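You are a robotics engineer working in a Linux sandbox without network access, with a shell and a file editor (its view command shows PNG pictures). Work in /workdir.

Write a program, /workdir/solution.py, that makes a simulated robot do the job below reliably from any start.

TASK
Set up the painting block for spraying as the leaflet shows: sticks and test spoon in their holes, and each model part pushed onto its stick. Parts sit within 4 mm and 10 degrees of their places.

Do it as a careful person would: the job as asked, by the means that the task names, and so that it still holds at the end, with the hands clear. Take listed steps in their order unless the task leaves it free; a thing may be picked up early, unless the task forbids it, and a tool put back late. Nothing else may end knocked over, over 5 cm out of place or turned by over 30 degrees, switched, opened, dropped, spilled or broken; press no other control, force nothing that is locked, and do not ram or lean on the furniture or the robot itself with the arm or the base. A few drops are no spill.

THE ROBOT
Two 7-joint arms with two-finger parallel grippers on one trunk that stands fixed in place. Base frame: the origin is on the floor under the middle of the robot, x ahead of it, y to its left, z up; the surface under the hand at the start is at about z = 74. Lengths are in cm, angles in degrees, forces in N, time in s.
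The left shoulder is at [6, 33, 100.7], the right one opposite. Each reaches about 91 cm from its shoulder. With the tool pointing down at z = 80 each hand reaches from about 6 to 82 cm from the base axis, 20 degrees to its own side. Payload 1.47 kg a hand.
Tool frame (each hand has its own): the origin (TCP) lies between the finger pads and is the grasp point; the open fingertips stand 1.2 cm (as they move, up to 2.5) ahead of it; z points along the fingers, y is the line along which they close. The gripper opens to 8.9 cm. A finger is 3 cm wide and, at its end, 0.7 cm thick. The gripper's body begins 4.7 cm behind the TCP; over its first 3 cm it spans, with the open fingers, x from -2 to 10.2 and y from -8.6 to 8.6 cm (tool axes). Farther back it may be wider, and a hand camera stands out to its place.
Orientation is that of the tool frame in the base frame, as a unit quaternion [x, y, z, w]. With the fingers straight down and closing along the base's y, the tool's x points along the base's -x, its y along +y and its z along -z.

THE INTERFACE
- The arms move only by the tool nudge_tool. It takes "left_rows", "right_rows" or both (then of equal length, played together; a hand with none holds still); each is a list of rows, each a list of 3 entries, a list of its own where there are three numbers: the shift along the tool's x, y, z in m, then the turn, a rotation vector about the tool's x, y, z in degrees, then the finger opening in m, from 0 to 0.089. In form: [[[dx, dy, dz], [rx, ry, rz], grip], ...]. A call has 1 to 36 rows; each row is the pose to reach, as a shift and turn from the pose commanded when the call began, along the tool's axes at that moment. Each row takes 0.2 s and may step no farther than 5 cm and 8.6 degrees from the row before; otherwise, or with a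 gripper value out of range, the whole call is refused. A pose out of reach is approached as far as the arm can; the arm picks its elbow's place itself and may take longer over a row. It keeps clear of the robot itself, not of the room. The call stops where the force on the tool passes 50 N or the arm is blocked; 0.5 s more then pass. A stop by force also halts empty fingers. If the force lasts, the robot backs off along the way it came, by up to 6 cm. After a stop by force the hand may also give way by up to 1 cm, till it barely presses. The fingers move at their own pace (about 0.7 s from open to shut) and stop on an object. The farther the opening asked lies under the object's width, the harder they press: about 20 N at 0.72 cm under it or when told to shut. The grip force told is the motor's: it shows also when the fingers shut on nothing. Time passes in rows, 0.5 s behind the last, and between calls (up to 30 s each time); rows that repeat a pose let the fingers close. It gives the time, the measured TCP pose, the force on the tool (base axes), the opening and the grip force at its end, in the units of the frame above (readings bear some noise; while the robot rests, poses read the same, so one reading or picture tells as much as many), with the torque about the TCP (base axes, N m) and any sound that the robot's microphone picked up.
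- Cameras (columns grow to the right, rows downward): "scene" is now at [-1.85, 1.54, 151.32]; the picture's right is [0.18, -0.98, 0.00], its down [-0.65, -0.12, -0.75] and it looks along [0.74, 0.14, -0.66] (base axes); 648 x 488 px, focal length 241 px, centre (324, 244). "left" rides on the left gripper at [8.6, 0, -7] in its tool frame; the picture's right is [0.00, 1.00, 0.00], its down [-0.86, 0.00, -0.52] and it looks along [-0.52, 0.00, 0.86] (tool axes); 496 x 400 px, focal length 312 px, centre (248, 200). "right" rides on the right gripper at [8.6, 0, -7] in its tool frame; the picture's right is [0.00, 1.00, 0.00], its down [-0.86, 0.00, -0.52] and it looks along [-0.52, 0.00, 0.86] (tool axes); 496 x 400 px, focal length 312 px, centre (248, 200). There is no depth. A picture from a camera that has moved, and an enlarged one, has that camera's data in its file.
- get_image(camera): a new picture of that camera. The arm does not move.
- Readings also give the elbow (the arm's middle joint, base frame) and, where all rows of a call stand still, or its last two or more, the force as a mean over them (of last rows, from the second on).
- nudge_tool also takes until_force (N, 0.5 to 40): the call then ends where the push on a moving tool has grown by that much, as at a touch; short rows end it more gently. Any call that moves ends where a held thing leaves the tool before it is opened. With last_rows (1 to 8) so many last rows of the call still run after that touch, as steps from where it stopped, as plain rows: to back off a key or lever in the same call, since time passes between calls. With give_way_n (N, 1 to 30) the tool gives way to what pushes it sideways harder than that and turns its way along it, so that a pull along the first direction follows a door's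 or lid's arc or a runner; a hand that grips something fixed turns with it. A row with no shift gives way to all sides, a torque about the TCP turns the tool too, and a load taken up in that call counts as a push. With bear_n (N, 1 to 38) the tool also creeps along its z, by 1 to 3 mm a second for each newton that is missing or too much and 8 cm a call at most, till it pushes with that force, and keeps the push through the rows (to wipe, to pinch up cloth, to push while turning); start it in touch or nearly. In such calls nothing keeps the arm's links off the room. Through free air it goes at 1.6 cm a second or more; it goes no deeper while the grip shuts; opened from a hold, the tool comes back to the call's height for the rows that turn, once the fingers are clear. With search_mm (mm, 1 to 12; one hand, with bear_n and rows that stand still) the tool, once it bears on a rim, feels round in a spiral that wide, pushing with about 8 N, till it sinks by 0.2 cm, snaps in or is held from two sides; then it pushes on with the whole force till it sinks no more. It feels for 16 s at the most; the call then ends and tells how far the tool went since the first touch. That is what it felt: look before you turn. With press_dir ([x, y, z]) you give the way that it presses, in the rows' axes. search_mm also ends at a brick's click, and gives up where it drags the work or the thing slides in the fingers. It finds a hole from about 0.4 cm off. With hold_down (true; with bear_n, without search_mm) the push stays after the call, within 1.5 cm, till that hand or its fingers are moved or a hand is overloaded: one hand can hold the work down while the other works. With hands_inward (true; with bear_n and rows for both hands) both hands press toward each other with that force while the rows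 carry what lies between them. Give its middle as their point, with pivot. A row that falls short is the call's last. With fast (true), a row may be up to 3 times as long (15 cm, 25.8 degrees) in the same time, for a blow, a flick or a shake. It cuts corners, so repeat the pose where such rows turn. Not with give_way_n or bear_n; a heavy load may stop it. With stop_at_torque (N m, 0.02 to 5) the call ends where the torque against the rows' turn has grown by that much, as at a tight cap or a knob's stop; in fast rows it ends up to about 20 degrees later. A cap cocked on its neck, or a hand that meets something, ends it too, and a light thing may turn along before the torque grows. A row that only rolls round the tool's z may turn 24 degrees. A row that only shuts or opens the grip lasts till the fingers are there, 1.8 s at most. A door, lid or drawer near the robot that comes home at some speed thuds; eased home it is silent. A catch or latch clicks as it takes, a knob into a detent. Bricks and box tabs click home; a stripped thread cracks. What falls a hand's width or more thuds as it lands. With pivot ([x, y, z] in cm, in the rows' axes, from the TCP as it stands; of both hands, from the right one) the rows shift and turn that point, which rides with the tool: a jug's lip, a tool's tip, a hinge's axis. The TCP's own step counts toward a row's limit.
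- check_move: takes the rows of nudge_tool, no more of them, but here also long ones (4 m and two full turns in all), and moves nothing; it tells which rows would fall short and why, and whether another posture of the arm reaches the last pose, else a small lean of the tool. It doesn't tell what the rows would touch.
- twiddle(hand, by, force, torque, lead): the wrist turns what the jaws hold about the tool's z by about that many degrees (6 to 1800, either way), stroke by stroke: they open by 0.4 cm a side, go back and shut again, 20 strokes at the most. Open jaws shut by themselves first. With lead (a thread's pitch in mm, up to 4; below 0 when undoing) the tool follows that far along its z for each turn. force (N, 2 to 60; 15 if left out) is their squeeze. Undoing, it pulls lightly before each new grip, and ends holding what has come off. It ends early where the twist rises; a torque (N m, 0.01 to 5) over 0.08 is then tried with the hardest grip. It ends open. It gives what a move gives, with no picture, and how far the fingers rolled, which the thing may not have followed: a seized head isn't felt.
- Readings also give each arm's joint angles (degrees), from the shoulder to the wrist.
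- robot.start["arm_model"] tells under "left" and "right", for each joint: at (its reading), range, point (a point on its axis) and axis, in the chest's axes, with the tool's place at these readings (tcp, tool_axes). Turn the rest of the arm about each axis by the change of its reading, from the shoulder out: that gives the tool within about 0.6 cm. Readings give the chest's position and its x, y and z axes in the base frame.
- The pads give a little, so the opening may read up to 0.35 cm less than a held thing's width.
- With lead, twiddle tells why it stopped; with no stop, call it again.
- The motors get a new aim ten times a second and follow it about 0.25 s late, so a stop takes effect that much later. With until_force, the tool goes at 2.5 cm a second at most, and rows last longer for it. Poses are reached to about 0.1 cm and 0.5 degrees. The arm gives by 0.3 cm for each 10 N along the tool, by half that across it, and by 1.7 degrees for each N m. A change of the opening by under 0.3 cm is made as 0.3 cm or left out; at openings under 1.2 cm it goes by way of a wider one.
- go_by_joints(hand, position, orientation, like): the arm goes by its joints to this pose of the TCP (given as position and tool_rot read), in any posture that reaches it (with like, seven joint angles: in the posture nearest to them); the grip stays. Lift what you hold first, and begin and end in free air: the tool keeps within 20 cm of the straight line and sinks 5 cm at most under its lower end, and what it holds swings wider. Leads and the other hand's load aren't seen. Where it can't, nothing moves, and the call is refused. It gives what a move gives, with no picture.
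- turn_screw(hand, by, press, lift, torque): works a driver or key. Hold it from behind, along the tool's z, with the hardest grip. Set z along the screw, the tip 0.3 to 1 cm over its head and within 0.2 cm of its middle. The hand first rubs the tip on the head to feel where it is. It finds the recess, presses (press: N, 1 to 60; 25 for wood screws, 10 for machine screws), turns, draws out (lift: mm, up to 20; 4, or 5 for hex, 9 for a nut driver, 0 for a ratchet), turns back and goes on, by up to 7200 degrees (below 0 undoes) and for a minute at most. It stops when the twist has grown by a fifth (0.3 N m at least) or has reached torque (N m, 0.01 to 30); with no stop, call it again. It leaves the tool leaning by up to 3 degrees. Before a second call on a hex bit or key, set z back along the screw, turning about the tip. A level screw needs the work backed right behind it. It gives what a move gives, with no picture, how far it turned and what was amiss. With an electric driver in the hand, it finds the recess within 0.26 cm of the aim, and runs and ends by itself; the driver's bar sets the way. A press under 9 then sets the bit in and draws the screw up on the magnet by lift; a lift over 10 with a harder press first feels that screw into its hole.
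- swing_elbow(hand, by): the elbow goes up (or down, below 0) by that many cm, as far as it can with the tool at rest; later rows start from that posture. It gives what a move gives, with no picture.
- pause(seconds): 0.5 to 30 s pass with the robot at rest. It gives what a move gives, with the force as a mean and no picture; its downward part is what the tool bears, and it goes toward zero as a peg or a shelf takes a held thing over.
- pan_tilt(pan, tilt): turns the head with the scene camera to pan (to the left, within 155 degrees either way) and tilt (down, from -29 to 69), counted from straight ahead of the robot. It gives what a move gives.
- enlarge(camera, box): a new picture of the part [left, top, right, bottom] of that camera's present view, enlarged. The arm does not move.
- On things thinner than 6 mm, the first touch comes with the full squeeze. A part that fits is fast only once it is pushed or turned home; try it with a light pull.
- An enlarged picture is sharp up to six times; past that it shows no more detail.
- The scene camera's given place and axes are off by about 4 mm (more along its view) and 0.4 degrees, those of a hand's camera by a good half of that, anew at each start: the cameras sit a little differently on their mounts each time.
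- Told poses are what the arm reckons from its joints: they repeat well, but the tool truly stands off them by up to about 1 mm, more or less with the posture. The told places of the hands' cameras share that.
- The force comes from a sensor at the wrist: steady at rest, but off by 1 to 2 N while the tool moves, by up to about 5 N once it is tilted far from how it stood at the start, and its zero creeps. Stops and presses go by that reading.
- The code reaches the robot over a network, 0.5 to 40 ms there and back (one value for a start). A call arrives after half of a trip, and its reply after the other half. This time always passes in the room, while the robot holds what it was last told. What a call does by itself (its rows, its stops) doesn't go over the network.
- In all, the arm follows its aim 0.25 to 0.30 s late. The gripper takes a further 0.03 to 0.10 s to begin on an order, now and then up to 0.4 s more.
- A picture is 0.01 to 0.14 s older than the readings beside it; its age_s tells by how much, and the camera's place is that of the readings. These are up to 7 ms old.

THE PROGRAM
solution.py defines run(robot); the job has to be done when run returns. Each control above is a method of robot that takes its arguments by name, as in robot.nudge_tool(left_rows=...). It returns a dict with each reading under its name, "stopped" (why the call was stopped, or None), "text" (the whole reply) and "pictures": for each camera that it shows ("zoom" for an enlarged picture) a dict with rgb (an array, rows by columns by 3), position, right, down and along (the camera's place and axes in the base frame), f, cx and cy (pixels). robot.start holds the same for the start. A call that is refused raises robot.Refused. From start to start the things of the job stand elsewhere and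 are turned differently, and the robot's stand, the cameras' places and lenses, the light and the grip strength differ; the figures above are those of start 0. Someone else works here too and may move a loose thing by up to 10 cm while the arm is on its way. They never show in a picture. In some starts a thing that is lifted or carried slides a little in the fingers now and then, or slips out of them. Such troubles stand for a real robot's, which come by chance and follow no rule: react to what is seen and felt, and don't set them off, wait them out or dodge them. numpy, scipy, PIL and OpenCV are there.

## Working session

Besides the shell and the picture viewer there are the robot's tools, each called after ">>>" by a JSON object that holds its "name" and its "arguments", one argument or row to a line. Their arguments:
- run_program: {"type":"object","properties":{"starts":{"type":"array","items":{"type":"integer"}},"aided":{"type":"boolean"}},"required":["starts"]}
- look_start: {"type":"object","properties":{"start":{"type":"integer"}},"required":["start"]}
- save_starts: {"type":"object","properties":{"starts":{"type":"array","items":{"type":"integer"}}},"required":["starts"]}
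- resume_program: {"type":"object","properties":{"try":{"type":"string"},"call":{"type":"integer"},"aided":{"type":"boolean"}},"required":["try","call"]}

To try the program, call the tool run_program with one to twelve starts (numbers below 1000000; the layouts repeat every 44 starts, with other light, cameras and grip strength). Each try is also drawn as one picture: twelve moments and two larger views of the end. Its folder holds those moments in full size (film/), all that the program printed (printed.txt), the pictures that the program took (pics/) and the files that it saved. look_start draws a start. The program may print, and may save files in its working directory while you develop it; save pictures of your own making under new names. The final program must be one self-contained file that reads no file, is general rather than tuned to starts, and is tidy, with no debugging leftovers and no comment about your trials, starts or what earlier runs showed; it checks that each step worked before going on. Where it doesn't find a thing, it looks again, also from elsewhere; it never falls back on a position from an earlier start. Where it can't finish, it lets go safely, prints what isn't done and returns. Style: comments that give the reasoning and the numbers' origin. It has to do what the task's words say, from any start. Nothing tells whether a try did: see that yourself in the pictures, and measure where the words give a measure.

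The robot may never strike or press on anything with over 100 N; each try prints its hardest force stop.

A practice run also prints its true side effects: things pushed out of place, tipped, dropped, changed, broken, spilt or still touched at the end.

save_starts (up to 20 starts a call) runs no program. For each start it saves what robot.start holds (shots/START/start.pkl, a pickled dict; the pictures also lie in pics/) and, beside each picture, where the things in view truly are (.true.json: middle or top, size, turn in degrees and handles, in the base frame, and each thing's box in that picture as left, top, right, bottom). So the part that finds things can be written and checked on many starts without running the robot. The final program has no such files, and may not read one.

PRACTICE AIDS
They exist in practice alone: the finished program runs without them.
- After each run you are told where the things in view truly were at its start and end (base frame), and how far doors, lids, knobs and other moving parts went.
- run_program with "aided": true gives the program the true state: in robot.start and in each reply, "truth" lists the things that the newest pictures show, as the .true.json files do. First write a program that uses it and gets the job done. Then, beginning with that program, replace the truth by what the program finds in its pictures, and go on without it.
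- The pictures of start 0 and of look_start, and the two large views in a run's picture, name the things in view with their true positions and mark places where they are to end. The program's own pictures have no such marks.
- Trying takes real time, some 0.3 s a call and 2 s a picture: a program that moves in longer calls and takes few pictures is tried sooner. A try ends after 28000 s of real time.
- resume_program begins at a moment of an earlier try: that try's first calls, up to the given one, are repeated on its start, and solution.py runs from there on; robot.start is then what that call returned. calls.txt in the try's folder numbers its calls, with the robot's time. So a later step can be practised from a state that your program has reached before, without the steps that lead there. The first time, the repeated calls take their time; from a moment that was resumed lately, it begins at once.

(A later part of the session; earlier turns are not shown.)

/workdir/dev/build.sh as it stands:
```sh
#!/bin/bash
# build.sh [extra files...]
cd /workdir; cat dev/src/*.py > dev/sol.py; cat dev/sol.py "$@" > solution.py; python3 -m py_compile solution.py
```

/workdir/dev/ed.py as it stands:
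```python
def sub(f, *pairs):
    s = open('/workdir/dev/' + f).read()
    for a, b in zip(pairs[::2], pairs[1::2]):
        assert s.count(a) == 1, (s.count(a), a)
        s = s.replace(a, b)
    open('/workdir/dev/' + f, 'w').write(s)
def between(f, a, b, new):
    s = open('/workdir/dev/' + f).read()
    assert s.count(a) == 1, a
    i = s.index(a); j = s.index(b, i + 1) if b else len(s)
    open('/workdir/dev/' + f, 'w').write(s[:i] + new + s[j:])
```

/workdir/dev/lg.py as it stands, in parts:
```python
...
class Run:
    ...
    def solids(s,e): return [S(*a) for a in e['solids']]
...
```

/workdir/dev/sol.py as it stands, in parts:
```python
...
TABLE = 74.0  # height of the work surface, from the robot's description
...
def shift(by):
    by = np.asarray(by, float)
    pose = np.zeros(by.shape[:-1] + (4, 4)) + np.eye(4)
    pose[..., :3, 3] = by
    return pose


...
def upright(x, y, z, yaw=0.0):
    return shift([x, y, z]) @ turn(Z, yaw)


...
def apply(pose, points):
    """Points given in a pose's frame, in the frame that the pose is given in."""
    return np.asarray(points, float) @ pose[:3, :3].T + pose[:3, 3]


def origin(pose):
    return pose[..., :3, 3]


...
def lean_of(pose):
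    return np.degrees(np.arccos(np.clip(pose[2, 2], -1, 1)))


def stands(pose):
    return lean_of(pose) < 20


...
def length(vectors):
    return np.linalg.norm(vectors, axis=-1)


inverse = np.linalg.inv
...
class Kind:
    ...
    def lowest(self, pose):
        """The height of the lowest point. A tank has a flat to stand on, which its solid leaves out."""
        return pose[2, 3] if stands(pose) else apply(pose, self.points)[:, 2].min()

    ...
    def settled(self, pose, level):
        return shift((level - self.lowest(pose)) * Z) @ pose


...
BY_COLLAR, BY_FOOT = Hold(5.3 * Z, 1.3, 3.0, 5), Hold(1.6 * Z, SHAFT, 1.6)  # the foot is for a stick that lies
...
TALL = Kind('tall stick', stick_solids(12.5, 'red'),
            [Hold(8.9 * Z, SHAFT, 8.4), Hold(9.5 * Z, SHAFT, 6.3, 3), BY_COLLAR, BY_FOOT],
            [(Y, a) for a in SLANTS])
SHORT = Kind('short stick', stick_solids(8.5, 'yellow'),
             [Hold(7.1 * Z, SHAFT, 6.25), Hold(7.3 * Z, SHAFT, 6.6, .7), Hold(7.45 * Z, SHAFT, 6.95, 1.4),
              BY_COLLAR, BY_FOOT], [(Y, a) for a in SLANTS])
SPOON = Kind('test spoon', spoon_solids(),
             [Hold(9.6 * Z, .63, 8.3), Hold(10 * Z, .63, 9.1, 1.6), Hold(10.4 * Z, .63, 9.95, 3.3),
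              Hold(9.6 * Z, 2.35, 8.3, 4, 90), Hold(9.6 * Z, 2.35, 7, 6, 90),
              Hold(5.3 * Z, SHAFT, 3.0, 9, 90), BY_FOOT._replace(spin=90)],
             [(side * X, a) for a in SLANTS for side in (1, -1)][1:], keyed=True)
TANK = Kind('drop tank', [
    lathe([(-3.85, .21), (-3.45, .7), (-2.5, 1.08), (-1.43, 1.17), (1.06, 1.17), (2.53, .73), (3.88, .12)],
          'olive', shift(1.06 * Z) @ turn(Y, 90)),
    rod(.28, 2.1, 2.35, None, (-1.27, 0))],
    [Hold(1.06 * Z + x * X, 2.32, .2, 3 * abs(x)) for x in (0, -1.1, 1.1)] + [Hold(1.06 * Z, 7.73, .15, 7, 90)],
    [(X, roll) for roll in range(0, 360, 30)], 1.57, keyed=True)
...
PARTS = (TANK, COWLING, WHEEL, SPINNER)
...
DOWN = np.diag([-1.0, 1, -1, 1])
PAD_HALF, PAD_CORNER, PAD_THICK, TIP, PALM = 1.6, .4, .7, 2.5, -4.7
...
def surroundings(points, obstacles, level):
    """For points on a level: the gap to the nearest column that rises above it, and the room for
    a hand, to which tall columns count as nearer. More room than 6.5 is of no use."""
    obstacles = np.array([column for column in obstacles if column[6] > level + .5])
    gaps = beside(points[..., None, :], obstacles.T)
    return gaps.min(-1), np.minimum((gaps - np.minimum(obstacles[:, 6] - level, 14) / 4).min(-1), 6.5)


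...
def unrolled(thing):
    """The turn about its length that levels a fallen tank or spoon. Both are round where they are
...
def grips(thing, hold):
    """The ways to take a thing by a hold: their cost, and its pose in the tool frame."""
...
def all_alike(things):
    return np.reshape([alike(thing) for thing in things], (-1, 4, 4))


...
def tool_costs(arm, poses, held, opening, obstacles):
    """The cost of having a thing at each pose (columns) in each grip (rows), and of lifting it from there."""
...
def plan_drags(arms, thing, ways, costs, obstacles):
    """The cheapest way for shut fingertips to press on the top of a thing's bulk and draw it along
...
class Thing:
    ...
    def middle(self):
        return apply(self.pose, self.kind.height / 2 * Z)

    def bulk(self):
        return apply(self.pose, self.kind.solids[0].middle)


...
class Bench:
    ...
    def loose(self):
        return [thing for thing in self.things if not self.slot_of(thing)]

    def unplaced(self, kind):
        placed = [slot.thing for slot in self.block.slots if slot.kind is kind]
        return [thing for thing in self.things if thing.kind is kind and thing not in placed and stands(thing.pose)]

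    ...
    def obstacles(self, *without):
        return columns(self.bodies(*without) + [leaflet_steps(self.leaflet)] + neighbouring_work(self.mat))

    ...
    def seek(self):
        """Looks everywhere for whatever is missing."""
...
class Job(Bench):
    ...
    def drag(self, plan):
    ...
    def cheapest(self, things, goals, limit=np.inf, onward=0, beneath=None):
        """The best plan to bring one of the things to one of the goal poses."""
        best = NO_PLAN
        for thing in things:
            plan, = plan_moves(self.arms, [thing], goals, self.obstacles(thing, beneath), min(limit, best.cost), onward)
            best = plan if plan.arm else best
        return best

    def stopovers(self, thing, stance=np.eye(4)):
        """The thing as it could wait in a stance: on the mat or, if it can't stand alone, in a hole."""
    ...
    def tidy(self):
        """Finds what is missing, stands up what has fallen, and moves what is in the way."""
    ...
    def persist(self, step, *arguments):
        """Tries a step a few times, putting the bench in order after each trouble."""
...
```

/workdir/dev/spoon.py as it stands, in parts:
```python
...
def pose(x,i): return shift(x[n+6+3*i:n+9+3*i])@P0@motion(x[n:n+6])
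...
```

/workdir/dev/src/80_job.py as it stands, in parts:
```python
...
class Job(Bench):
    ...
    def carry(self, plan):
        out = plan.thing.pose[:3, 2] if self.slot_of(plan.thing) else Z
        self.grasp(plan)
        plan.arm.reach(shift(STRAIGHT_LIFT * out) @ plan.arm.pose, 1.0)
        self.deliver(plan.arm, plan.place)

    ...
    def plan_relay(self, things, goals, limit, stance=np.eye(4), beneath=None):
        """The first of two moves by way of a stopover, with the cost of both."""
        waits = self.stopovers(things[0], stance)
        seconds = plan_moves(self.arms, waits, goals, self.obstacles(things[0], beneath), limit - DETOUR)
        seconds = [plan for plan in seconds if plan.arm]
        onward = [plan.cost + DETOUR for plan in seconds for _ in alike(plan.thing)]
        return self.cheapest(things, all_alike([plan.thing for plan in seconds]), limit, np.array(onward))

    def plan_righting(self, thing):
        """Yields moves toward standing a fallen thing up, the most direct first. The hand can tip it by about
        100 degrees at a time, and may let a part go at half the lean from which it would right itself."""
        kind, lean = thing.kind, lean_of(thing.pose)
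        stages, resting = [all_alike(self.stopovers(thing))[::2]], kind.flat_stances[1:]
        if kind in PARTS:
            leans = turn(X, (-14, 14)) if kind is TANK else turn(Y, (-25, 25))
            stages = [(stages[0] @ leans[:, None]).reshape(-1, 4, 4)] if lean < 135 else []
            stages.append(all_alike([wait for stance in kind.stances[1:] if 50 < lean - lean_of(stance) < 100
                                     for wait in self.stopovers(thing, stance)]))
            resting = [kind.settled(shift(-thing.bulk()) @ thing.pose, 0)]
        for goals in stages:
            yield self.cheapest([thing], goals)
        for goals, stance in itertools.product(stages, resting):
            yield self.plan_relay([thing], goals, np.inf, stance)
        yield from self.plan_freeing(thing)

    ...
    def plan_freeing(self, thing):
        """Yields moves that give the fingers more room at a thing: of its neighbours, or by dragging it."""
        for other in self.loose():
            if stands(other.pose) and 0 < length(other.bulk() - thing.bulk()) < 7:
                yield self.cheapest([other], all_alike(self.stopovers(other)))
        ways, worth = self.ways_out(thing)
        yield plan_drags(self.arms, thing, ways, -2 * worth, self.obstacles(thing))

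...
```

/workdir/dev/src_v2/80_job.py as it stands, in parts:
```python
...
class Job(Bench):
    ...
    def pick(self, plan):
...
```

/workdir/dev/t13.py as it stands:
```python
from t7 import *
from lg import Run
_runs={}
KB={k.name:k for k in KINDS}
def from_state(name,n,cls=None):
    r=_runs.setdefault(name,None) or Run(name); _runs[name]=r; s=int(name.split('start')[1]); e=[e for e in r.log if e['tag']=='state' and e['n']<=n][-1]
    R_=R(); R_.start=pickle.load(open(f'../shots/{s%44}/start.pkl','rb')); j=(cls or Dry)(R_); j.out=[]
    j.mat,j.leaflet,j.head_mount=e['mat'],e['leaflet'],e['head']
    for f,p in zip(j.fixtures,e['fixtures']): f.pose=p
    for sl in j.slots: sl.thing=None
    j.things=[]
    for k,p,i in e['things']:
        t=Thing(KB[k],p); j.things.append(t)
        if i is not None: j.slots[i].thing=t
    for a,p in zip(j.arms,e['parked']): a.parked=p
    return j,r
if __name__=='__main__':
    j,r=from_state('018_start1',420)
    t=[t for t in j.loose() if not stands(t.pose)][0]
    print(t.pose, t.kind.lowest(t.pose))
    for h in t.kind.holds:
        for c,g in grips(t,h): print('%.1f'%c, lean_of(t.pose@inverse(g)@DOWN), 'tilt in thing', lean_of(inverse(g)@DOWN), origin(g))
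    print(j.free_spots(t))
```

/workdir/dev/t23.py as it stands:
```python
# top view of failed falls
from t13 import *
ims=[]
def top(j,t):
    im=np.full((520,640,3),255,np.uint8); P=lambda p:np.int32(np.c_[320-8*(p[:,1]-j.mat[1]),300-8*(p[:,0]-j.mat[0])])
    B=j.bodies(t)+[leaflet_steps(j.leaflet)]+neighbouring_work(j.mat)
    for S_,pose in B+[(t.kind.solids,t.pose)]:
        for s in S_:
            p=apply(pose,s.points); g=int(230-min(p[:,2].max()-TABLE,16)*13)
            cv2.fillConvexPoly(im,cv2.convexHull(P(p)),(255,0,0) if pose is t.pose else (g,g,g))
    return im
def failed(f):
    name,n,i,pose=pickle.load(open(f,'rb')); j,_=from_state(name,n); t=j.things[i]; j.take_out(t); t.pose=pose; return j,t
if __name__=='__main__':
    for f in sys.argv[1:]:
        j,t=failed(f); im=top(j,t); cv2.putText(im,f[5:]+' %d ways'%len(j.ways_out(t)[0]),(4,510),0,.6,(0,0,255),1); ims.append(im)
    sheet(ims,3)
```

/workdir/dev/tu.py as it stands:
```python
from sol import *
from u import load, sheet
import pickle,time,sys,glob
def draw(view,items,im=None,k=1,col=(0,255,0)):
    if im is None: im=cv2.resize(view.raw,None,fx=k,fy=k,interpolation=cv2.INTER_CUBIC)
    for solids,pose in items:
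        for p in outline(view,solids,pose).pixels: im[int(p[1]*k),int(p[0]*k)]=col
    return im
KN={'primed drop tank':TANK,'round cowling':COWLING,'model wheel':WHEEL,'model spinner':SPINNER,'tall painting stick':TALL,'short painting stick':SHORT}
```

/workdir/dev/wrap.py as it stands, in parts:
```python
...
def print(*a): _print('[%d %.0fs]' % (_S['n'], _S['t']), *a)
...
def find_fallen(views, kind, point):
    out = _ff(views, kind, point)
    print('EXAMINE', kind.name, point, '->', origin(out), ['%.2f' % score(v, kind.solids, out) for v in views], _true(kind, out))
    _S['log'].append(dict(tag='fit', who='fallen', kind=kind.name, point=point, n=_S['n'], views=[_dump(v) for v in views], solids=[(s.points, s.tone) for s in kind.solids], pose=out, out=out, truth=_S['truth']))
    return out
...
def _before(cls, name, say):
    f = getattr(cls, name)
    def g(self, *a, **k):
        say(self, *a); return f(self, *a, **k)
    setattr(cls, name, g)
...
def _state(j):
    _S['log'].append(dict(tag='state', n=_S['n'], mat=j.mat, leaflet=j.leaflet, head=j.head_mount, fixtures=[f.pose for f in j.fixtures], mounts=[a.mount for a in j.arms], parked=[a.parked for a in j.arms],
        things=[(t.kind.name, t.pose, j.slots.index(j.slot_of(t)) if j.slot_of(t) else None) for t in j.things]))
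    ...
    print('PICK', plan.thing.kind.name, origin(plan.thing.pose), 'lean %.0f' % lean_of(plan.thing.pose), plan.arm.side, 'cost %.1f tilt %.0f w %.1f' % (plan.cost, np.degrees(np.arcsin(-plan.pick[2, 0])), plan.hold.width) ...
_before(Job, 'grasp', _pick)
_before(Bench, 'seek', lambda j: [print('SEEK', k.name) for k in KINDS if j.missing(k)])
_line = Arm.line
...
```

View /tmp/m.png

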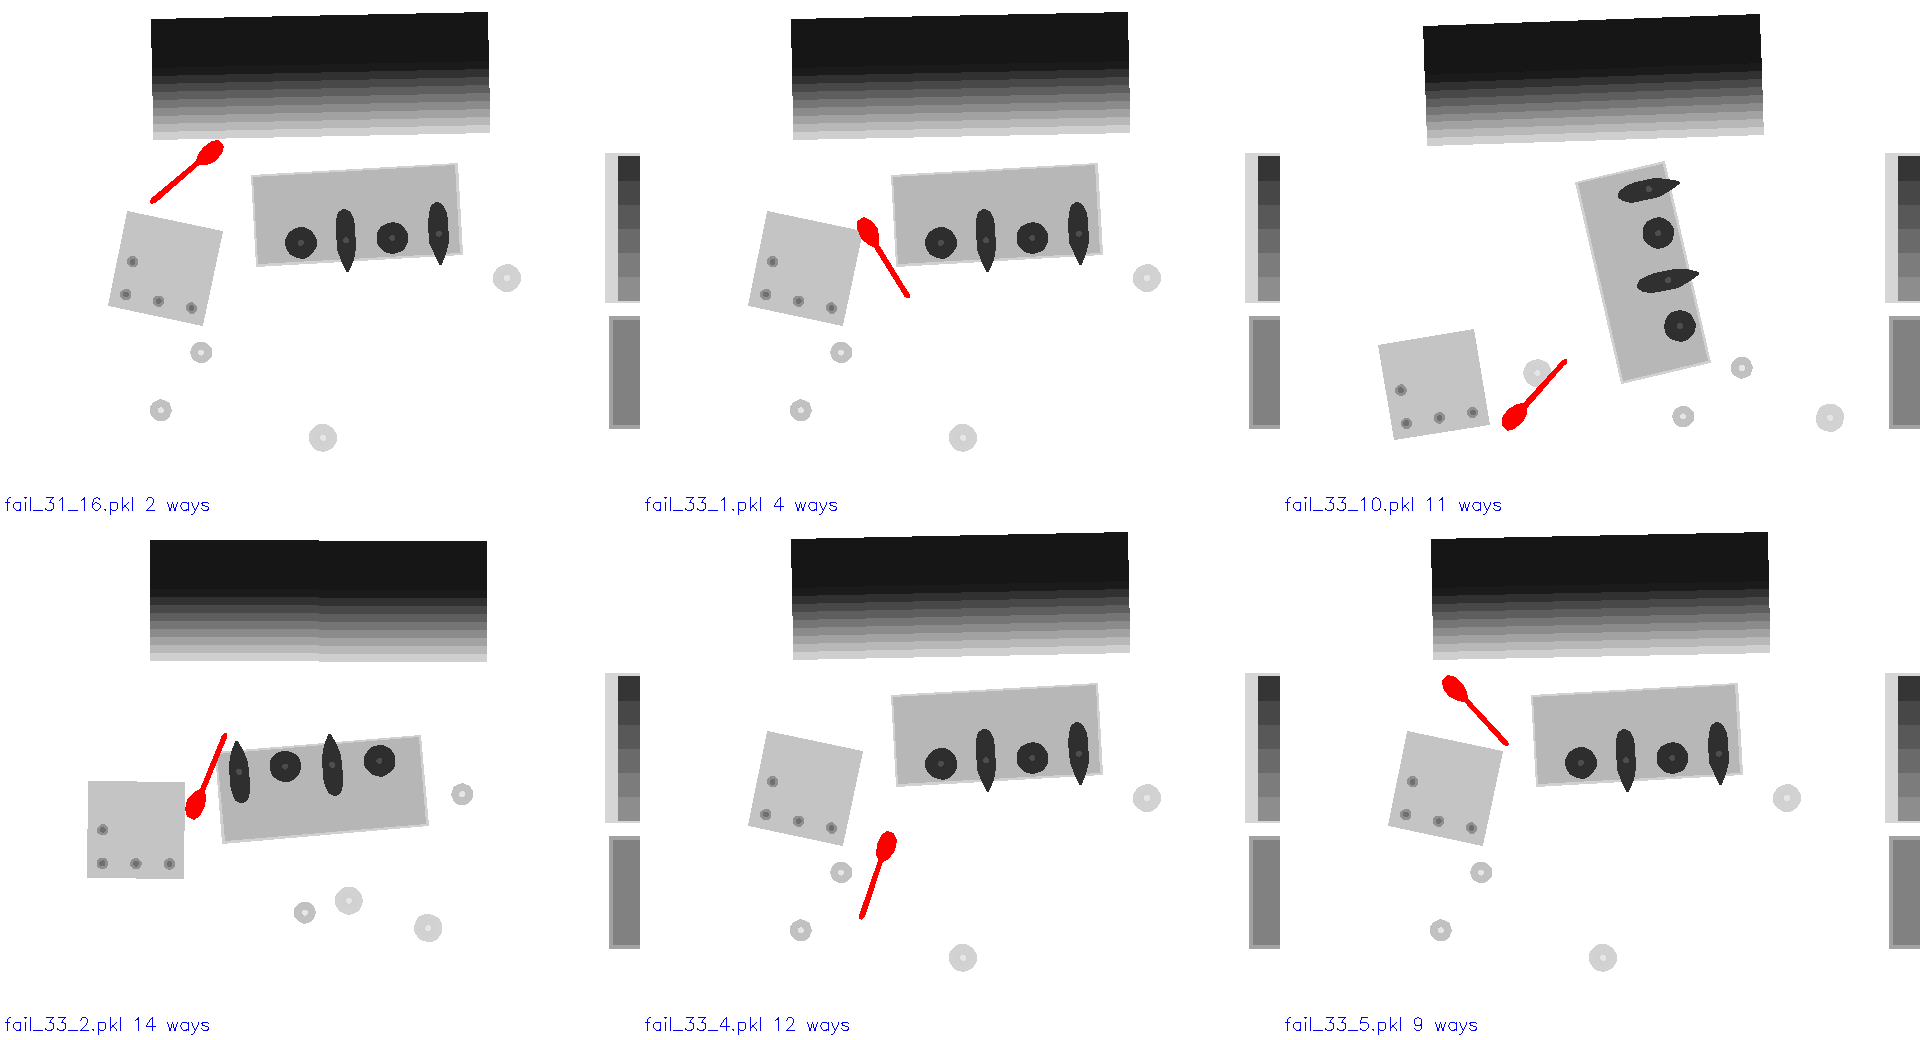

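```bash
cd /workdir/dev && cat > /tmp/q.py <<'E'
import sys; sys.path.insert(0,'/workdir/dev')
from t23 import *
np.set_printoptions(precision=2,suppress=True)
for f in ('33_4','33_10','33_5','31_16'):
  j,t=failed(f'/tmp/fail_{f}.pkl'); print(f,t.pose[2], t.kind.lowest(t.pose))
  goals=all_alike(j.stopovers(t))[::2]
  for h in t.kind.holds:
    g=list(grips(t,h))
    if g:
        held=np.array([x[1] for x in g]); print(h.point,len(g),np.round(sorted({round(lean_of(t.pose@inverse(x)@DOWN)) for x in held})))
        for a in j.arms:
            A=np.isfinite(tool_costs(a,t.pose[None],held,h.width+.7,j.obstacles(t))).any(1); B=np.isfinite(tool_costs(a,goals,held,h.width+1,j.obstacles(t))).any(1)
            print('  ',a.side,A.sum(),B.sum(),(A&B).sum())
E
OMP_NUM_THREADS=1 python3 /tmp/q.py
```

```text
33_4 [ 0.34  0.94  0.   74.33] 74.0
[0.  0.  5.3] 72 [ 0  6 12 18 24 30 36 42 48 54]
   right 42 16 0
   left 14 16 0
[0.  0.  1.6] 60 [ 0  6 12 18 24 30 36 42 48 54]
   right 46 0 0
   left 18 0 0
33_10 [ 0.34  0.94  0.   74.33] 74.0
[0.  0.  5.3] 72 [ 0  6 12 18 24 30 36 42 48 54]
   right 0 16 0
   left 0 16 0
[0.  0.  1.6] 60 [ 0  6 12 18 24 30 36 42 48 54]
   right 0 0 0
   left 0 0 0
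33_5 [-0.34  0.94  0.   74.33] 74.0
[0.  0.  5.3] 72 [ 0  6 12 18 24 30 36 42 48 54]
   right 0 4 0
   left 30 16 0
[0.  0.  1.6] 60 [ 0  6 12 18 24 30 36 42 48 54]
   right 0 0 0
   left 4 0 0
31_16 [ 0.34  0.94  0.   74.33] 74.0
[0.  0.  5.3] 72 [ 0  6 12 18 24 30 36 42 48 54]
   right 0 16 0
   left 27 16 0
[0.  0.  1.6] 60 [ 0  6 12 18 24 30 36 42 48 54]
   right 0 0 0
   left 22 0 0
```

```bash
cd /workdir/dev && python3 - <<'E'
from ed import *
sub('src/80_job.py','''        stages, resting = [all_alike(self.stopovers(thing))[::2]], kind.flat_stances[1:]
''','''        stages, resting = [all_alike(self.stopovers(thing))[::2]], kind.flat_stances[1] @ inverse(unrolled(thing))
''','''            resting = [kind.settled(shift(-thing.bulk()) @ thing.pose, 0)]
''','''            resting = thing.pose
        resting = kind.settled(shift(-Thing(kind, resting).middle()) @ resting, 0)
''','''        for goals, stance in itertools.product(stages, resting):
            yield self.plan_relay([thing], goals, np.inf, stance)
''','''        for goals in stages:
            yield self.plan_relay([thing], goals, np.inf, resting)
''','0 < length(other.bulk() - thing.bulk()) < 7:','0 < length(other.middle() - thing.middle()) < thing.kind.size / 2 + 4:')
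E
./build.sh; cat > t24.py <<'E'
from t23 import *
for f in sys.argv[1:]:
    j,t=failed(f); t0=time.time()
    for _ in range(6):
        if stands(t.pose): break
        pl=next((p for p in j.plan_righting(t) if p.arm),None)
        if not pl: break
        j.carry(pl)
    print('OK  ' if stands(t.pose) else 'FAIL',f,*j.out,'t%.0f'%(time.time()-t0),flush=True)
E
OMP_NUM_THREADS=1 python3 t24.py /tmp/fail_*
```

```text
OK   /tmp/fail_31_16.pkl RELAY-te@90:35l-6h5 RELAY-te1:19r-36h5 t6
OK   /tmp/fail_33_1.pkl RELAY-te@90:50l-54h6 RELAY-te1:19l-36h5 t7
OK   /tmp/fail_33_10.pkl RELAY-wh@0:6l5 RELAY-te@90:33l-0h5 RELAY-te1:17l-36h5 t12
FAIL /tmp/fail_33_2.pkl t8
OK   /tmp/fail_33_4.pkl RELAY-te@90:35r-0h6 RELAY-te1:18l-36h5 t6
OK   /tmp/fail_33_5.pkl RELAY-te@90:34l-0h5 RELAY-te1:17l-36h5 t2
```

```bash
cd /workdir/dev && cat > scen.py <<'E'

# ======================= development: drag and shaft scenarios
def _lay(j, kind, i=1, spots=None):
    things = j.unplaced(kind)
    st = kind.flat_stances[i]; st = kind.settled(shift(-Thing(kind, st).middle()) @ st, .5)
    goals = all_alike(j.stopovers(things[0], st)) if spots is None else spots @ st
    p = j.cheapest(things, goals); print('LAY', p.cost)
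    if p.arm: j.carry(p)
    j.seek()
    return next((t for t in j.loose() if t.kind is kind), None)
def _dr(j, t, ways):
    p = plan_drags(j.arms, t, np.array(ways), np.zeros(len(ways)), j.obstacles(t))
    if p.arm: j.drag(p)
    j.seek()
    return min([u for u in j.loose() if u.kind is t.kind], key=lambda u: length(u.bulk() - t.bulk()))
def _free(j, t, ways):
    return sorted(ways, key=lambda w: -surroundings(apply(t.pose, t.kind.points) + w, j.obstacles(t), TABLE)[0].min() + 50 * (t.bulk()[0] + w[0] < j.mat[0] - 14))[:1]
def _side(t, d): a = np.cross(t.pose[:3, 2] if t.kind is not TANK else t.pose[:3, 0], Z); return [d * a, -d * a]
def _work(j):
    j.persist(lambda: None); m = j.mat
    def A(k):
        t = max(j.unplaced(k), key=lambda t: surroundings(t.bulk(), j.obstacles(t), TABLE)[0])
        _dr(j, t, _free(j, t, _side(t, 3) if k is TANK else [3 * X, -3 * X, 3 * Y, -3 * Y])); j.tidy()
    def B(i):
        t = _lay(j, SPOON, i); _dr(j, t, _free(j, t, _side(t, 3))); j.tidy()
    def C():
        spots = np.array([j.block.pose @ upright(u, s * 8.6, 0, a) for u in (-6, 0, 6) for s in (1, -1) for a in (0, 180)])
        t = _lay(j, TALL, 1, spots)
        for _ in range(2):
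            v = apply(inverse(j.block.pose), t.bulk())[1]
            if abs(v) > 6.8: t = _dr(j, t, [-np.sign(v) * 2 * (abs(v) - 6.4) * j.block.pose[:3, 1]])
        j.tidy()
    def D():
        t = _lay(j, SHORT); a = t.pose[:3, 2] * [3, 3, 0]; _dr(j, t, _free(j, t, [a, -a]))
        h = SHORT.holds; SHORT.holds = [BY_FOOT]
        try: j.tidy()
        finally: SHORT.holds = h
    if m[1] > 19 and m[0] < 65:
        for k in PARTS: j.persist(A, k)
    elif m[1] > 19: j.persist(C)
    elif m[1] > 14: j.persist(B, 1); j.persist(B, 2)
    else: j.persist(D); j.persist(B, 2)
Job.work = _work
_CAP = 1700
E
python3 - <<'E'
from ed import *
sub('wrap.py',"_before(Job, 'grasp', _pick)","_before(Job, 'grasp', _pick)\n_before(Job, 'drag', lambda j, p: (_state(j), print('DRAG', p.thing.kind.name, p.thing.bulk(), 'by', origin(p.place) - origin(p.pick), p.arm.side, 'tip', apply(p.pick, TIP * Z) - p.thing.bulk(), 'x', p.pick[:3, 0])))",
"'->', origin(out), [","'->', apply(out, kind.solids[0].middle), 'up', out[2, :3], [")
E
./build.sh dev/wrap.py dev/scen.py
```

```text
(no output)
```

>>> {"name": "run_program", "arguments": {
  "starts": [0,3,5,13],
  "aided": true
}}

```text
start 0: the program ran to its end; ended at 527 s after 167 calls; force stops 0; side effects: none; picture: runs/020_start0/film.png
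truly, at the start (base frame, cm): painting block middle [64.5, 20.2, 75.8], turned 107.0 degrees; short painting stick middle [55.5, 46.5, 78.8], turned -86.0 degrees; model wheel middle [55.3, -9.6, 74.7], turned 68.0 degrees; short painting stick middle [55.8, 42.3, 78.9], turned -86.0 degrees; model spinner middle [47.8, 21.3, 75.4], turned 28.0 degrees; short painting stick middle [56.1, 38.0, 78.9], turned -86.0 degrees; model wheel middle [47.3, 11.7, 74.7], turned 152.0 degrees; model spinner middle [63.0, -2.7, 75.4], turned -75.0 degrees; tall painting stick middle [60.3, 38.2, 80.8], turned -86.0 degrees; primed drop tank middle [51.4, 0.3, 75.1], turned -80.0 degrees; tall painting stick middle [64.0, 47.1, 80.8], turned -86.0 degrees; round cowling middle [51.1, 30.1, 75.1], turned 172.0 degrees; tall painting stick middle [64.3, 42.8, 80.8], turned -86.0 degrees; primed drop tank middle [71.1, 0.5, 75.1], turned -107.0 degrees; tall painting stick middle [64.6, 38.5, 80.8], turned -86.0 degrees; round cowling middle [77.5, -6.0, 75.1], turned 0.0 degrees
truly, at the end (base frame, cm): painting block middle [64.5, 20.2, 75.8], turned 107.0 degrees; model wheel middle [55.3, -9.6, 74.7], turned 68.0 degrees; short painting stick middle [55.8, 42.3, 78.9], turned -86.0 degrees; model spinner middle [47.7, 19.0, 75.4], turned 28.0 degrees; model wheel middle [47.4, 9.4, 74.8], turned 152.0 degrees; model spinner middle [63.0, -2.7, 75.4], turned -75.0 degrees; tall painting stick middle [60.3, 38.2, 80.8], turned -86.0 degrees; primed drop tank middle [47.0, 38.5, 75.1], turned -59.0 degrees; tall painting stick middle [64.0, 47.1, 80.8], turned -86.0 degrees; round cowling middle [51.1, 30.1, 75.1], turned 172.0 degrees; tall painting stick middle [64.3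, 42.8, 80.8], turned -86.0 degrees; primed drop tank middle [71.1, 0.5, 75.1], turned -107.0 degrees; tall painting stick middle [64.6, 38.5, 80.8], turned -86.0 degrees; round cowling middle [80.4, -5.9, 75.1], turned 1.0 degrees; test spoon middle [60.3, 42.7, 80.3], turned -86.0 degrees; rack shelf middle [48.3, -41.5, 75.3], turned -90.0 degrees
                                                                                                                                                                                                                                                                                                                                                                                                                                                                                                                                                                                                                                                                                                                                                                                                                                                                                                                                                                                                                                                                                                                                                                                                                                                                                                                                                                                                                                                                                                                                                                                                                                                                                                                                                                                                                                                                                                                                                                                                                                                                                                                               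                                                                                                                                                                                                                                                                                                                                                                                                                                 
real 688 cpu 237 calls 167 pics 42

start 3: the program ran to its end; ended at 150 s after 50 calls; force stops 0; side effects: none; picture: runs/020_start3/film.png
truly, at the start (base frame, cm): painting block middle [63.4, 17.7, 75.8], turned -90.0 degrees; short painting stick middle [55.4, 42.4, 78.8], turned -90.0 degrees; model wheel middle [52.4, 16.8, 74.7], turned 164.0 degrees; short painting stick middle [55.4, 38.2, 78.9], turned -90.0 degrees; model spinner middle [47.1, -10.2, 75.4], turned 153.0 degrees; short painting stick middle [55.4, 33.9, 78.9], turned -90.0 degrees; model wheel middle [45.4, 18.2, 74.7], turned -59.0 degrees; short painting stick middle [59.7, 42.5, 78.9], turned -90.0 degrees; model spinner middle [73.3, 12.0, 75.4], turned -100.0 degrees; tall painting stick middle [59.6, 33.8, 80.8], turned -90.0 degrees; primed drop tank middle [48.4, 1.6, 75.1], turned -76.0 degrees; tall painting stick middle [63.9, 42.4, 80.8], turned -90.0 degrees; round cowling middle [49.8, 10.9, 75.1], turned 88.0 degrees; tall painting stick middle [63.9, 38.1, 80.8], turned -90.0 degrees; primed drop tank middle [78.0, -12.6, 75.1], turned -28.0 degrees; tall painting stick middle [63.9, 33.8, 80.8], turned -90.0 degrees
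truly, at the end (base frame, cm): painting block middle [63.4, 17.7, 75.8], turned -90.0 degrees; short painting stick middle [55.4, 42.4, 78.8], turned -90.0 degrees; model wheel middle [52.4, 16.8, 74.7], turned 164.0 degrees; short painting stick middle [55.4, 38.2, 78.9], turned -90.0 degrees; model spinner middle [47.1, -10.2, 75.4], turned 153.0 degrees; short painting stick middle [55.4, 33.9, 78.9], turned -90.0 degrees; model wheel middle [45.4, 18.2, 74.7], turned -59.0 degrees; short painting stick middle [59.7, 42.5, 78.9], turned -90.0 degrees; model spinner middle [55.6, -6.1, 75.4], turned 143.0 degrees; tall painting stick middle [59.6, 33.8, 80.8], turned -90.0 degrees; primed drop tank middle [48.4, 1.6, 75.1], turned -76.0 degrees; tall painting stick middle [63.9, 42.4, 80.8], turned -90.0 degrees; round cowling middle [49.8, 10.9, 75.1], turned 88.0 degrees; tall painting stick middle [63.9, 38.1, 80.8], turned -90.0 degrees; primed drop tank middle [78.0, -12.6, 75.1], turned -28.0 degrees; tall painting stick middle [63.9, 33.8, 80.8], turned -90.0 degrees
                                                                                                                                                                                                                                                                                                                                                                                                                                                                                                                                                                                                                                                                                                                                                                                                                                                                                                                                                                                                                                                                                                                                                                                                                                                                                                                                                      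                                                                                                                                                                                                                                                                                                                                                                                                                                                                                                                                                                                                                                                                                                                                                                                                                                                                                                                                                                                                                                                                                                                                                                                                            
real 240 cpu 71 calls 50 pics 14

start 5: the program ran to its end; ended at 66 s after 29 calls; force stops 0; side effects: none; picture: runs/020_start5/film.png
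truly, at the start (base frame, cm): painting block middle [75.0, 19.9, 75.8], turned -87.0 degrees; short painting stick middle [56.0, 42.2, 78.8], turned -88.0 degrees; model wheel middle [62.1, 10.3, 74.7], turned 158.0 degrees; short painting stick middle [56.2, 38.0, 78.9], turned -88.0 degrees; model spinner middle [58.2, -0.7, 75.4], turned 41.0 degrees; short painting stick middle [56.3, 33.7, 78.9], turned -88.0 degrees; model wheel middle [52.8, 6.7, 74.7], turned -125.0 degrees; short painting stick middle [60.3, 42.4, 78.9], turned -88.0 degrees; model spinner middle [54.1, 15.8, 75.4], turned -18.0 degrees; tall painting stick middle [60.6, 33.7, 80.8], turned -88.0 degrees; primed drop tank middle [79.7, -5.3, 75.1], turned 177.0 degrees; tall painting stick middle [64.6, 42.5, 80.8], turned -88.0 degrees; round cowling middle [64.0, 4.0, 75.1], turned -73.0 degrees; tall painting stick middle [64.7, 38.2, 80.8], turned -88.0 degrees; primed drop tank middle [72.5, 0.2, 75.1], turned 20.0 degrees; tall painting stick middle [64.9, 33.9, 80.8], turned -88.0 degrees
truly, at the end (base frame, cm): painting block middle [75.0, 19.9, 75.8], turned -87.0 degrees; short painting stick middle [56.0, 42.2, 78.8], turned -88.0 degrees; model wheel middle [62.1, 10.3, 74.7], turned 158.0 degrees; short painting stick middle [56.2, 38.0, 78.9], turned -88.0 degrees; model spinner middle [58.2, -0.7, 75.4], turned 41.0 degrees; short painting stick middle [56.3, 33.7, 78.9], turned -88.0 degrees; model wheel middle [52.8, 6.7, 74.7], turned -125.0 degrees; short painting stick middle [60.3, 42.4, 78.9], turned -88.0 degrees; model spinner middle [54.1, 15.8, 75.4], turned -18.0 degrees; tall painting stick middle [60.6, 33.7, 80.8], turned -88.0 degrees; primed drop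 tank middle [79.7, -5.3, 75.1], turned 177.0 degrees; tall painting stick middle [64.6, 42.5, 80.8], turned -88.0 degrees; round cowling middle [64.0, 4.0, 75.1], turned -73.0 degrees; tall painting stick middle [64.7, 38.2, 80.8], turned -88.0 degrees; primed drop tank middle [72.5, 0.2, 75.1], turned 20.0 degrees; tall painting stick middle [64.9, 33.9, 80.8], turned -88.0 degrees
                                                                                                                                                                                                                                                                                                                                                                                                                                                                                                                                                                                                                                                                                                                                                                                                                                                                                                                                                                                                                                                                                                                                                                                                                                                                                                                                                                                                                                                                                                                                                                                                                                                                                                                                                                                                                                                                                                                                                                                                                                                                                             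                                                                                                                                                                                                                                                                                                                                                                                                                                                                     
real 147 cpu 51 calls 29 pics 10

start 13: the program ran to its end; ended at 349 s after 107 calls; force stops 0; side effects: none; picture: runs/020_start13/film.png
truly, at the start (base frame, cm): painting block middle [65.2, 10.9, 75.8], turned -88.0 degrees; short painting stick middle [52.6, 35.9, 78.8], turned -88.0 degrees; model wheel middle [48.0, 10.1, 74.7], turned 121.0 degrees; short painting stick middle [52.8, 31.7, 78.9], turned -88.0 degrees; model spinner middle [62.8, -5.6, 75.4], turned -171.0 degrees; short painting stick middle [52.9, 27.4, 78.9], turned -88.0 degrees; model wheel middle [74.0, -19.4, 74.7], turned 14.0 degrees; short painting stick middle [56.9, 36.1, 78.9], turned -88.0 degrees; model spinner middle [45.0, -3.0, 75.4], turned 95.0 degrees; tall painting stick middle [57.2, 27.4, 80.8], turned -88.0 degrees; primed drop tank middle [59.3, -14.0, 75.1], turned -59.0 degrees; tall painting stick middle [61.2, 36.2, 80.8], turned -88.0 degrees; round cowling middle [44.5, -14.6, 75.1], turned 100.0 degrees; tall painting stick middle [61.3, 31.9, 80.8], turned -88.0 degrees; primed drop tank middle [73.1, -9.1, 75.1], turned 86.0 degrees; tall painting stick middle [61.5, 27.6, 80.8], turned -88.0 degrees
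truly, at the end (base frame, cm): painting block middle [65.2, 10.9, 75.8], turned -88.0 degrees; short painting stick middle [52.8, 36.1, 78.8], turned -88.0 degrees; model wheel middle [48.0, 10.1, 74.7], turned 121.0 degrees; short painting stick middle [52.8, 31.6, 78.8], turned -88.0 degrees; model spinner middle [62.8, -5.6, 75.4], turned -171.0 degrees; short painting stick middle [51.3, 18.0, 74.6], turned 60.0 degrees; model wheel middle [74.0, -19.4, 74.7], turned 14.0 degrees; short painting stick middle [56.9, 36.1, 78.8], turned -88.0 degrees; model spinner middle [45.0, -3.0, 75.4], turned 95.0 degrees; tall painting stick middle [57.1, 27.5, 80.8], turned -88.0 degrees; primed drop tank middle [59.3, -14.0, 75.1], turned -59.0 degrees; tall painting stick middle [61.2, 36.1, 80.8], turned -88.0 degrees; round cowling middle [44.5, -14.6, 75.1], turned 100.0 degrees; tall painting stick middle [61.3, 32.0, 80.8], turned -88.0 degrees; primed drop tank middle [73.1, -9.1, 75.1], turned 86.0 degrees; tall painting stick middle [61.4, 27.6, 80.8], turned -88.0 degrees
                                                                                                                                                                                                                                                                                                                                                                                                                                                                                                                                                                                                                                                                                                                                                                                                                                                                                                                                                                                                                                                                                                                                                                                                                                                                                                                                                      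                                                                                                                                                                                                                                                                                                                                                                                                                                                                                                                                                                                                                                                                                                                                                                                                                                                                                                                                                                                                                                                                                                                                                                                                          
real 537 cpu 220 calls 107 pics 26
```

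```bash
cd /workdir/runs; for s in 0 3 5 13; do echo == $s; grep -v "TRUE\|^ *$\|mount\|survey" 020_start$s/printed.txt | cut -c1-210 | tail -62; done
```

```text
== 0
[29 65s] DRAG drop tank [51.32  0.43 75.06] by [-2.95 -0.56  0.  ] right tip [1.12 0.51 1.14] x [0.97 0.26 0.  ]
[32 101s]   locate drop tank True 0.82 err [ 0.02 -0.07 -0.  ] tilt 0.0/0 yaw 0.1
[35 103s]   locate drop tank True 0.81 err [ 0.05 -0.06 -0.01] tilt 0.0/0 yaw 0.3
[36 108s]   touch True left [-0.05 -0.04  0.3 ] F [-0.3  0.1  0.2] 
[47 130s] EXAMINE drop tank [50.07 -0.03 75.18] -> [47.04 -0.61 75.2 ] up [-0.   -0.51 -0.86] ['0.77', '0.70', '0.82'] err [-0.04 -0.09  0.07] tilt 149.3/141 yaw -0.1
[47 130s] PICK drop tank [46.51 -0.7  76.16] lean 149 right cost 9.5 tilt 24 w 7.7 -> ('TABLE', array([55.78,  0.93, 75.17]), 90) cpu 94
[49 164s]   locate drop tank True 0.61 err [ 0.09 -0.04  0.11] tilt 149.3/141 yaw -0.1
[52 167s]   locate drop tank True 0.46 err [ 0.11 -0.02  0.06] tilt 149.3/141 yaw 1.0
[58 177s]   grip 0.67 w 7.8 d [-0.17  0.12  0.1 ] [-0.69  1.29  0.66] err [-0.12  0.1  -0.14] tilt 88.3/82 yaw 0.4
[60 184s]   touch True left [-0.02  0.07  0.76] F [-0.2  0.6  0.7] load z 75.18
[75 217s] EXAMINE drop tank [56.79  0.54 75.18] -> [57.08  0.65 75.03] up [ 0.01 -0.96 -0.28] ['0.52', '0.50', '0.50'] err [ 0.02  0.14 -0.18] tilt 106.3/90 yaw -0.9
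[75 217s] PICK drop tank [56.21  1.17 75.48] lean 106 right cost 19.0 tilt 36 w 7.7 -> ('TABLE', array([46.7, 38.4, 74. ]), 14) cpu 136
[79 257s]   locate drop tank True 0.68 err [ 0.04 -0.11 -0.02] tilt 106.3/90 yaw 0.4
[82 260s]   locate drop tank True 0.57 err [ 0.1  -0.09 -0.06] tilt 106.3/90 yaw 1.8
[88 272s]   grip 0.79 w 7.8 d [-0.26 -0.    0.04] [ 0.69 14.11 -0.32] err [-0.12 -0.07 -0.11] tilt 0.4/3 yaw -0.5
[90 279s]   touch True left [0.05 0.02 0.68] F [0.1 0.5 0.4] load z 74.10
[102 305s] EXAMINE drop tank [47.09 38.57 75.13] -> [46.98 38.63 74.92] up [ 0. -0.  1.] ['0.82', '0.80', '0.81'] err [-0.03  0.14 -0.14] tilt 0.0/0 yaw -0.4
[102 305s] DRAG cowling [77.34 -5.79 75.15] by [3. 0. 0.] right tip [-0.59  0.91  1.58] x [0.66 0.66 0.34]
[106 343s]   locate cowling True 0.80 err [-0.02 -0.09  0.05] tilt 0.0/0
[109 346s]   locate cowling True 0.78 err [-0.03 -0.06  0.06] tilt 0.0/0
[110 350s]   touch True left [ 0.04 -0.01  0.35] F [0.5 0.1 0.6] 
[124 378s] EXAMINE cowling [78.93 -6.05 75.23] -> [80.37 -6.02 75.13] up [-0.  0.  1.] ['0.78', '0.78', '0.80'] err [-0.03 -0.12  0.03] tilt 0.0/0
[124 378s] DRAG wheel [47.34 11.82 74.74] by [ 0. -3.  0.] right tip [0.   1.2  0.73] x [0. 1. 0.]
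[126 400s]   locate wheel True 0.75 err [ 0.05 -0.07  0.06] tilt 0.0/0
[129 403s]   locate wheel True 0.74 err [ 0.02 -0.09  0.07] tilt 0.0/0
[130 407s]   touch True left [0.02 0.02 0.3 ] F [0.4 0.2 0.5] 
[144 440s] EXAMINE wheel [47.3  10.16 74.82] -> [47.46  9.5  74.63] up [0. 0. 1.] ['0.62', '0.79', '0.77'] err [ 0.06  0.1  -0.16] tilt 0.0/0
[144 440s] DRAG spinner [47.81 21.42 75.4 ] by [ 0. -3.  0.] left tip [0.  1.2 1.4] x [-0. -1.  0.]
[147 466s]   locate spinner True 0.80 err [ 0.01  0.07 -0.01] tilt 0.0/0
[150 468s]   locate spinner True 0.77 err [ 0.04  0.09 -0.02] tilt 0.0/0
[151 473s]   touch True left [ 0.04 -0.05  0.35] F [-0.3 -1.   1. ] 
[153 476s]   touch True left [-0.02  0.63  0.09] F [ 0.4 -0.8  3.3] 
[165 502s] EXAMINE spinner [47.83 20.2  75.43] -> [47.78 19.12 75.26] up [-0. -0.  1.] ['0.83', '0.77', '0.71'] err [ 0.08  0.12 -0.14] tilt 0.0/0
[167 528s] Not in place: tall stick 1, tall stick 2, tall stick 3, tall stick 4, drop tank 1, cowling 1, drop tank 2, cowling 2, test spoon 1, short stick 1, short stick 2, short stick 3, short stick 4, wheel 1
real 688 cpu 237 calls 167 pics 42
== 3
[28 66s] PICK spinner [73.23 11.92 74.  ] lean 0 left cost 0.7 tilt -10 w 2.6 -> ('TABLE', array([55.7, -6.2, 74. ]), 0) cpu 56
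[30 100s]   locate spinner True 0.79 err [-0.03 -0.07  0.  ] tilt 0.0/0
[33 103s]   locate spinner True 0.78 err [-0.03 -0.02  0.02] tilt 0.0/0
[40 116s]   grip 0.71 w 2.61 d [-0.03 -0.11 -0.01] [-0.02  0.03 -0.02] err [ 0.01 -0.02 -0.01] tilt 0.6/1
[42 123s]   touch True left [-0.    0.    0.65] F [0.  0.2 0.5] load z 74.00
[47 128s]   locate spinner True 0.80 err [ 0.06 -0.09  0.01] tilt 0.0/0
[47 128s] LAY inf
Traceback (most recent call last):
  File "solution.py", line 2115, in run
    try: _run(_Spy(robot))
         ~~~~^^^^^^^^^^^^^
  File "solution.py", line 1996, in run
    job.work()
    ~~~~~~~~^^
  File "solution.py", line 2159, in _work
    elif m[1] > 14: j.persist(B, 1); j.persist(B, 2)
                    ~~~~~~~~~^^^^^^
  File "solution.py", line 1965, in persist
    return step(*arguments)
  File "solution.py", line 2143, in B
    t = _lay(j, SPOON, i); _dr(j, t, _free(j, t, _side(t, 3))); j.tidy()
                                                 ~~~~~^^^^^^
  File "solution.py", line 2136, in _side
    def _side(t, d): a = np.cross(t.pose[:3, 2] if t.kind is not TANK else t.pose[:3, 0], Z); return [d * a, -d * a]
                                                   ^^^^^^
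AttributeError: 'NoneType' object has no attribute 'kind'
real 240 cpu 71 calls 50 pics 14
== 5
[29 66s] LAY inf
Traceback (most recent call last):
  File "solution.py", line 2115, in run
    try: _run(_Spy(robot))
         ~~~~^^^^^^^^^^^^^
  File "solution.py", line 1996, in run
    job.work()
    ~~~~~~~~^^
  File "solution.py", line 2158, in _work
    elif m[1] > 19: j.persist(C)
                    ~~~~~~~~~^^^
  File "solution.py", line 1965, in persist
    return step(*arguments)
  File "solution.py", line 2148, in C
    v = apply(inverse(j.block.pose), t.bulk())[1]
                                     ^^^^^^
AttributeError: 'NoneType' object has no attribute 'bulk'
real 147 cpu 51 calls 29 pics 10
== 13
[28 64s] PICK cowling [75.35  6.29 74.  ] lean 0 left cost 1.2 tilt -20 w 3.8 -> ('TABLE', array([52.1,  2.2, 74. ]), 0) cpu 54
[30 100s]   locate cowling True 0.79 err [30.82 20.89  0.05] tilt 0.0/0
[33 102s]   locate cowling True 0.77 err [30.84 20.88  0.03] tilt 0.0/0
[40 116s]   grip 0.72 w 3.8 d [-0.03 -0.08  0.01] [ 0.09  0.18 -0.41] err [ 7.74 16.9  16.06] tilt 0.4/0
[42 123s]   touch True left [ 0.03 -0.04  0.62] F [-0.3  0.3  0.3] load z 73.94
[47 129s]   locate cowling True 0.78 err [ 7.66 16.87  0.04] tilt 0.0/0
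[47 129s] LAY 12.02744730502478
[47 129s] PICK short stick [53.19 27.44 74.6 ] lean 0 right cost 12.0 tilt 32 w 1.3 -> ('TABLE', array([54.78, 16.08, 75.15]), 90) cpu 84
[53 171s]   fixture 0.78 stand [57.2  31.88 74.01] -87.95
[54 171s]   locate short stick True 0.79 err [ 0.09 -0.04 -0.08] tilt 2.4/2
[57 174s]   locate short stick True 0.80 err [ 0.08 -0.04 -0.1 ] tilt 2.6/2
[65 192s]   grip 0.79 w 1.27 d [-0.09 -0.05 -0.1 ] [-0.21  0.06  0.11] err [-0.04  0.08  0.04] tilt 90.2/91
[67 199s]   touch True left [0.   0.03 0.54] F [0.9 0.6 0.7] load z 75.24
[81 231s] EXAMINE short stick [50.58 18.5  75.21] -> [50.86 18.31 74.64] up [-1.  0. -0.] ['0.82', '0.79', '0.80'] err [ 0.04 -0.06 -0.06] tilt 90.0/90
[81 231s] DRAG short stick [50.86 18.31 74.65] by [-2.62  1.46  0.  ] right tip [ 1.05 -0.58  0.65] x [-0.26  0.97  0.  ]
[86 273s]   locate short stick True 0.83 err [ 0.08 -0.06 -0.06] tilt 90.0/90
[89 275s]   locate short stick True 0.82 err [ 0.03 -0.07 -0.09] tilt 90.0/90
[90 280s]   touch True left [0.   0.09 0.36] F [0.9 0.4 0.3] 
[106 315s] EXAMINE short stick [49.5  19.07 74.67] -> [50.87 18.26 74.57] up [-1. -0. -0.] ['0.81', '0.78', '0.79'] err [ 0.04 -0.02 -0.03] tilt 90.1/90
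[106 315s] LAY inf
Traceback (most recent call last):
  File "solution.py", line 2115, in run
    try: _run(_Spy(robot))
         ~~~~^^^^^^^^^^^^^
  File "solution.py", line 1996, in run
    job.work()
    ~~~~~~~~^^
  File "solution.py", line 2160, in _work
    else: j.persist(D); j.persist(B, 2)
                        ~~~~~~~~~^^^^^^
  File "solution.py", line 1965, in persist
    return step(*arguments)
  File "solution.py", line 2143, in B
    t = _lay(j, SPOON, i); _dr(j, t, _free(j, t, _side(t, 3))); j.tidy()
                                                 ~~~~~^^^^^^
  File "solution.py", line 2136, in _side
    def _side(t, d): a = np.cross(t.pose[:3, 2] if t.kind is not TANK else t.pose[:3, 0], Z); return [d * a, -d * a]
                                                   ^^^^^^
AttributeError: 'NoneType' object has no attribute 'kind'
real 537 cpu 220 calls 107 pics 26
```

```bash
cd /workdir/dev; cat > /tmp/q.py <<'E'
import sys; sys.path.insert(0,'/workdir/dev')
from lg import *
for name,ns in (('020_start0',(36,110,130,151)),('020_start13',(90,))):
    r=Run(name)
    for n in ns:
        for m in r.moves:
            if n-2<=m['n']<=n+3: h=m['h']; print(m['n'],m['r'][h+'_position'],m['r'][h+'_force'],m['r'][h+'_gripper_width'],m['r']['stopped'],m['ex'])
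        print()
E
python3 /tmp/q.py | cut -c1-260
```

```text
34 [52.52, 0.84, 81.94] [-0.1, 0.0, 0.3] 0.0 None []
36 [52.52, 0.68, 78.59] [-0.3, 0.1, 0.2] 0.0 stopped in row 19 (right hand): the force on the tool changed by as much as was asked; the commanded pose now lies on the row's line, as far along as the tool got ["stopped in row 19 (right hand): the force on the t
37 [52.52, 0.69, 78.59] [-0.4, -0.2, 2.1] 0.0 None []
38 [49.76, 0.17, 78.74] [0.5, 0.1, 6.3] 0.0 None []
39 [49.57, 0.11, 82.17] [-0.3, -0.2, -0.2] 0.0 None []

108 [76.32, -5.85, 82.43] [0.3, 0.3, 0.2] 0.0 None []
110 [76.31, -5.82, 79.04] [0.5, 0.1, 0.6] 0.0 stopped in row 19 (right hand): the force on the tool changed by as much as was asked; the commanded pose now lies on the row's line, as far along as the tool got ["stopped in row 19 (right hand): the force on the 
111 [76.31, -5.82, 79.02] [0.3, 0.5, 1.5] 0.0 None []
112 [79.23, -5.8, 79.06] [-0.7, 0.4, 3.0] 0.0 None []
113 [79.21, -5.77, 82.55] [0.2, 0.1, -0.3] 0.0 None []

128 [47.33, 12.84, 81.17] [0.4, 0.4, 0.1] 0.0 None []
130 [47.37, 12.83, 77.89] [0.4, 0.2, 0.5] 0.0 stopped in row 18 (right hand): the force on the tool changed by as much as was asked; the commanded pose now lies on the row's line, as far along as the tool got ["stopped in row 18 (right hand): the force on the 
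131 [47.38, 12.84, 77.88] [0.4, 0.3, 1.9] 0.0 None []
132 [47.33, 9.93, 77.91] [0.4, 2.3, 5.4] 0.0 None []
133 [47.29, 9.87, 81.47] [0.4, 0.1, -0.1] 0.0 None []

149 [47.79, 22.6, 82.51] [-0.1, -1.3, 0.1] 0.0 None []
151 [47.86, 22.54, 79.23] [-0.3, -1.0, 1.0] 0.0 stopped in row 19 (left hand): the force on the tool changed by as much as was asked; the commanded pose now lies on the row's line, as far along as the tool got ["stopped in row 19 (left hand): the force on the 
152 [47.88, 22.54, 79.21] [-0.2, -0.5, 2.6] 0.0 None []
153 [47.84, 20.17, 79.2] [0.4, -0.8, 3.3] 0.0 stopped in row 8 (left hand): the force on the tool changed by as much as was asked; the commanded pose now lies on the row's line, as far along as the tool got ["stopped in row 8 (left hand): the force on the tool
154 [47.77, 20.31, 82.84] [0.1, -0.7, 0.5] 0.0 None []

88 [52.0, 17.64, 80.9] [0.3, 0.4, -0.1] 0.0 None []
90 [51.9, 17.8, 77.72] [0.9, 0.4, 0.3] 0.0 stopped in row 18 (right hand): the force on the tool changed by as much as was asked; the commanded pose now lies on the row's line, as far along as the tool got ["stopped in row 18 (right hand): the force on the too
91 [51.91, 17.81, 77.72] [0.5, 0.5, 1.8] 0.0 None []
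92 [49.19, 19.33, 77.71] [1.0, 0.0, 4.6] 0.0 None []
93 [49.27, 19.26, 81.32] [0.7, 0.4, 0.2] 0.0 None []
```

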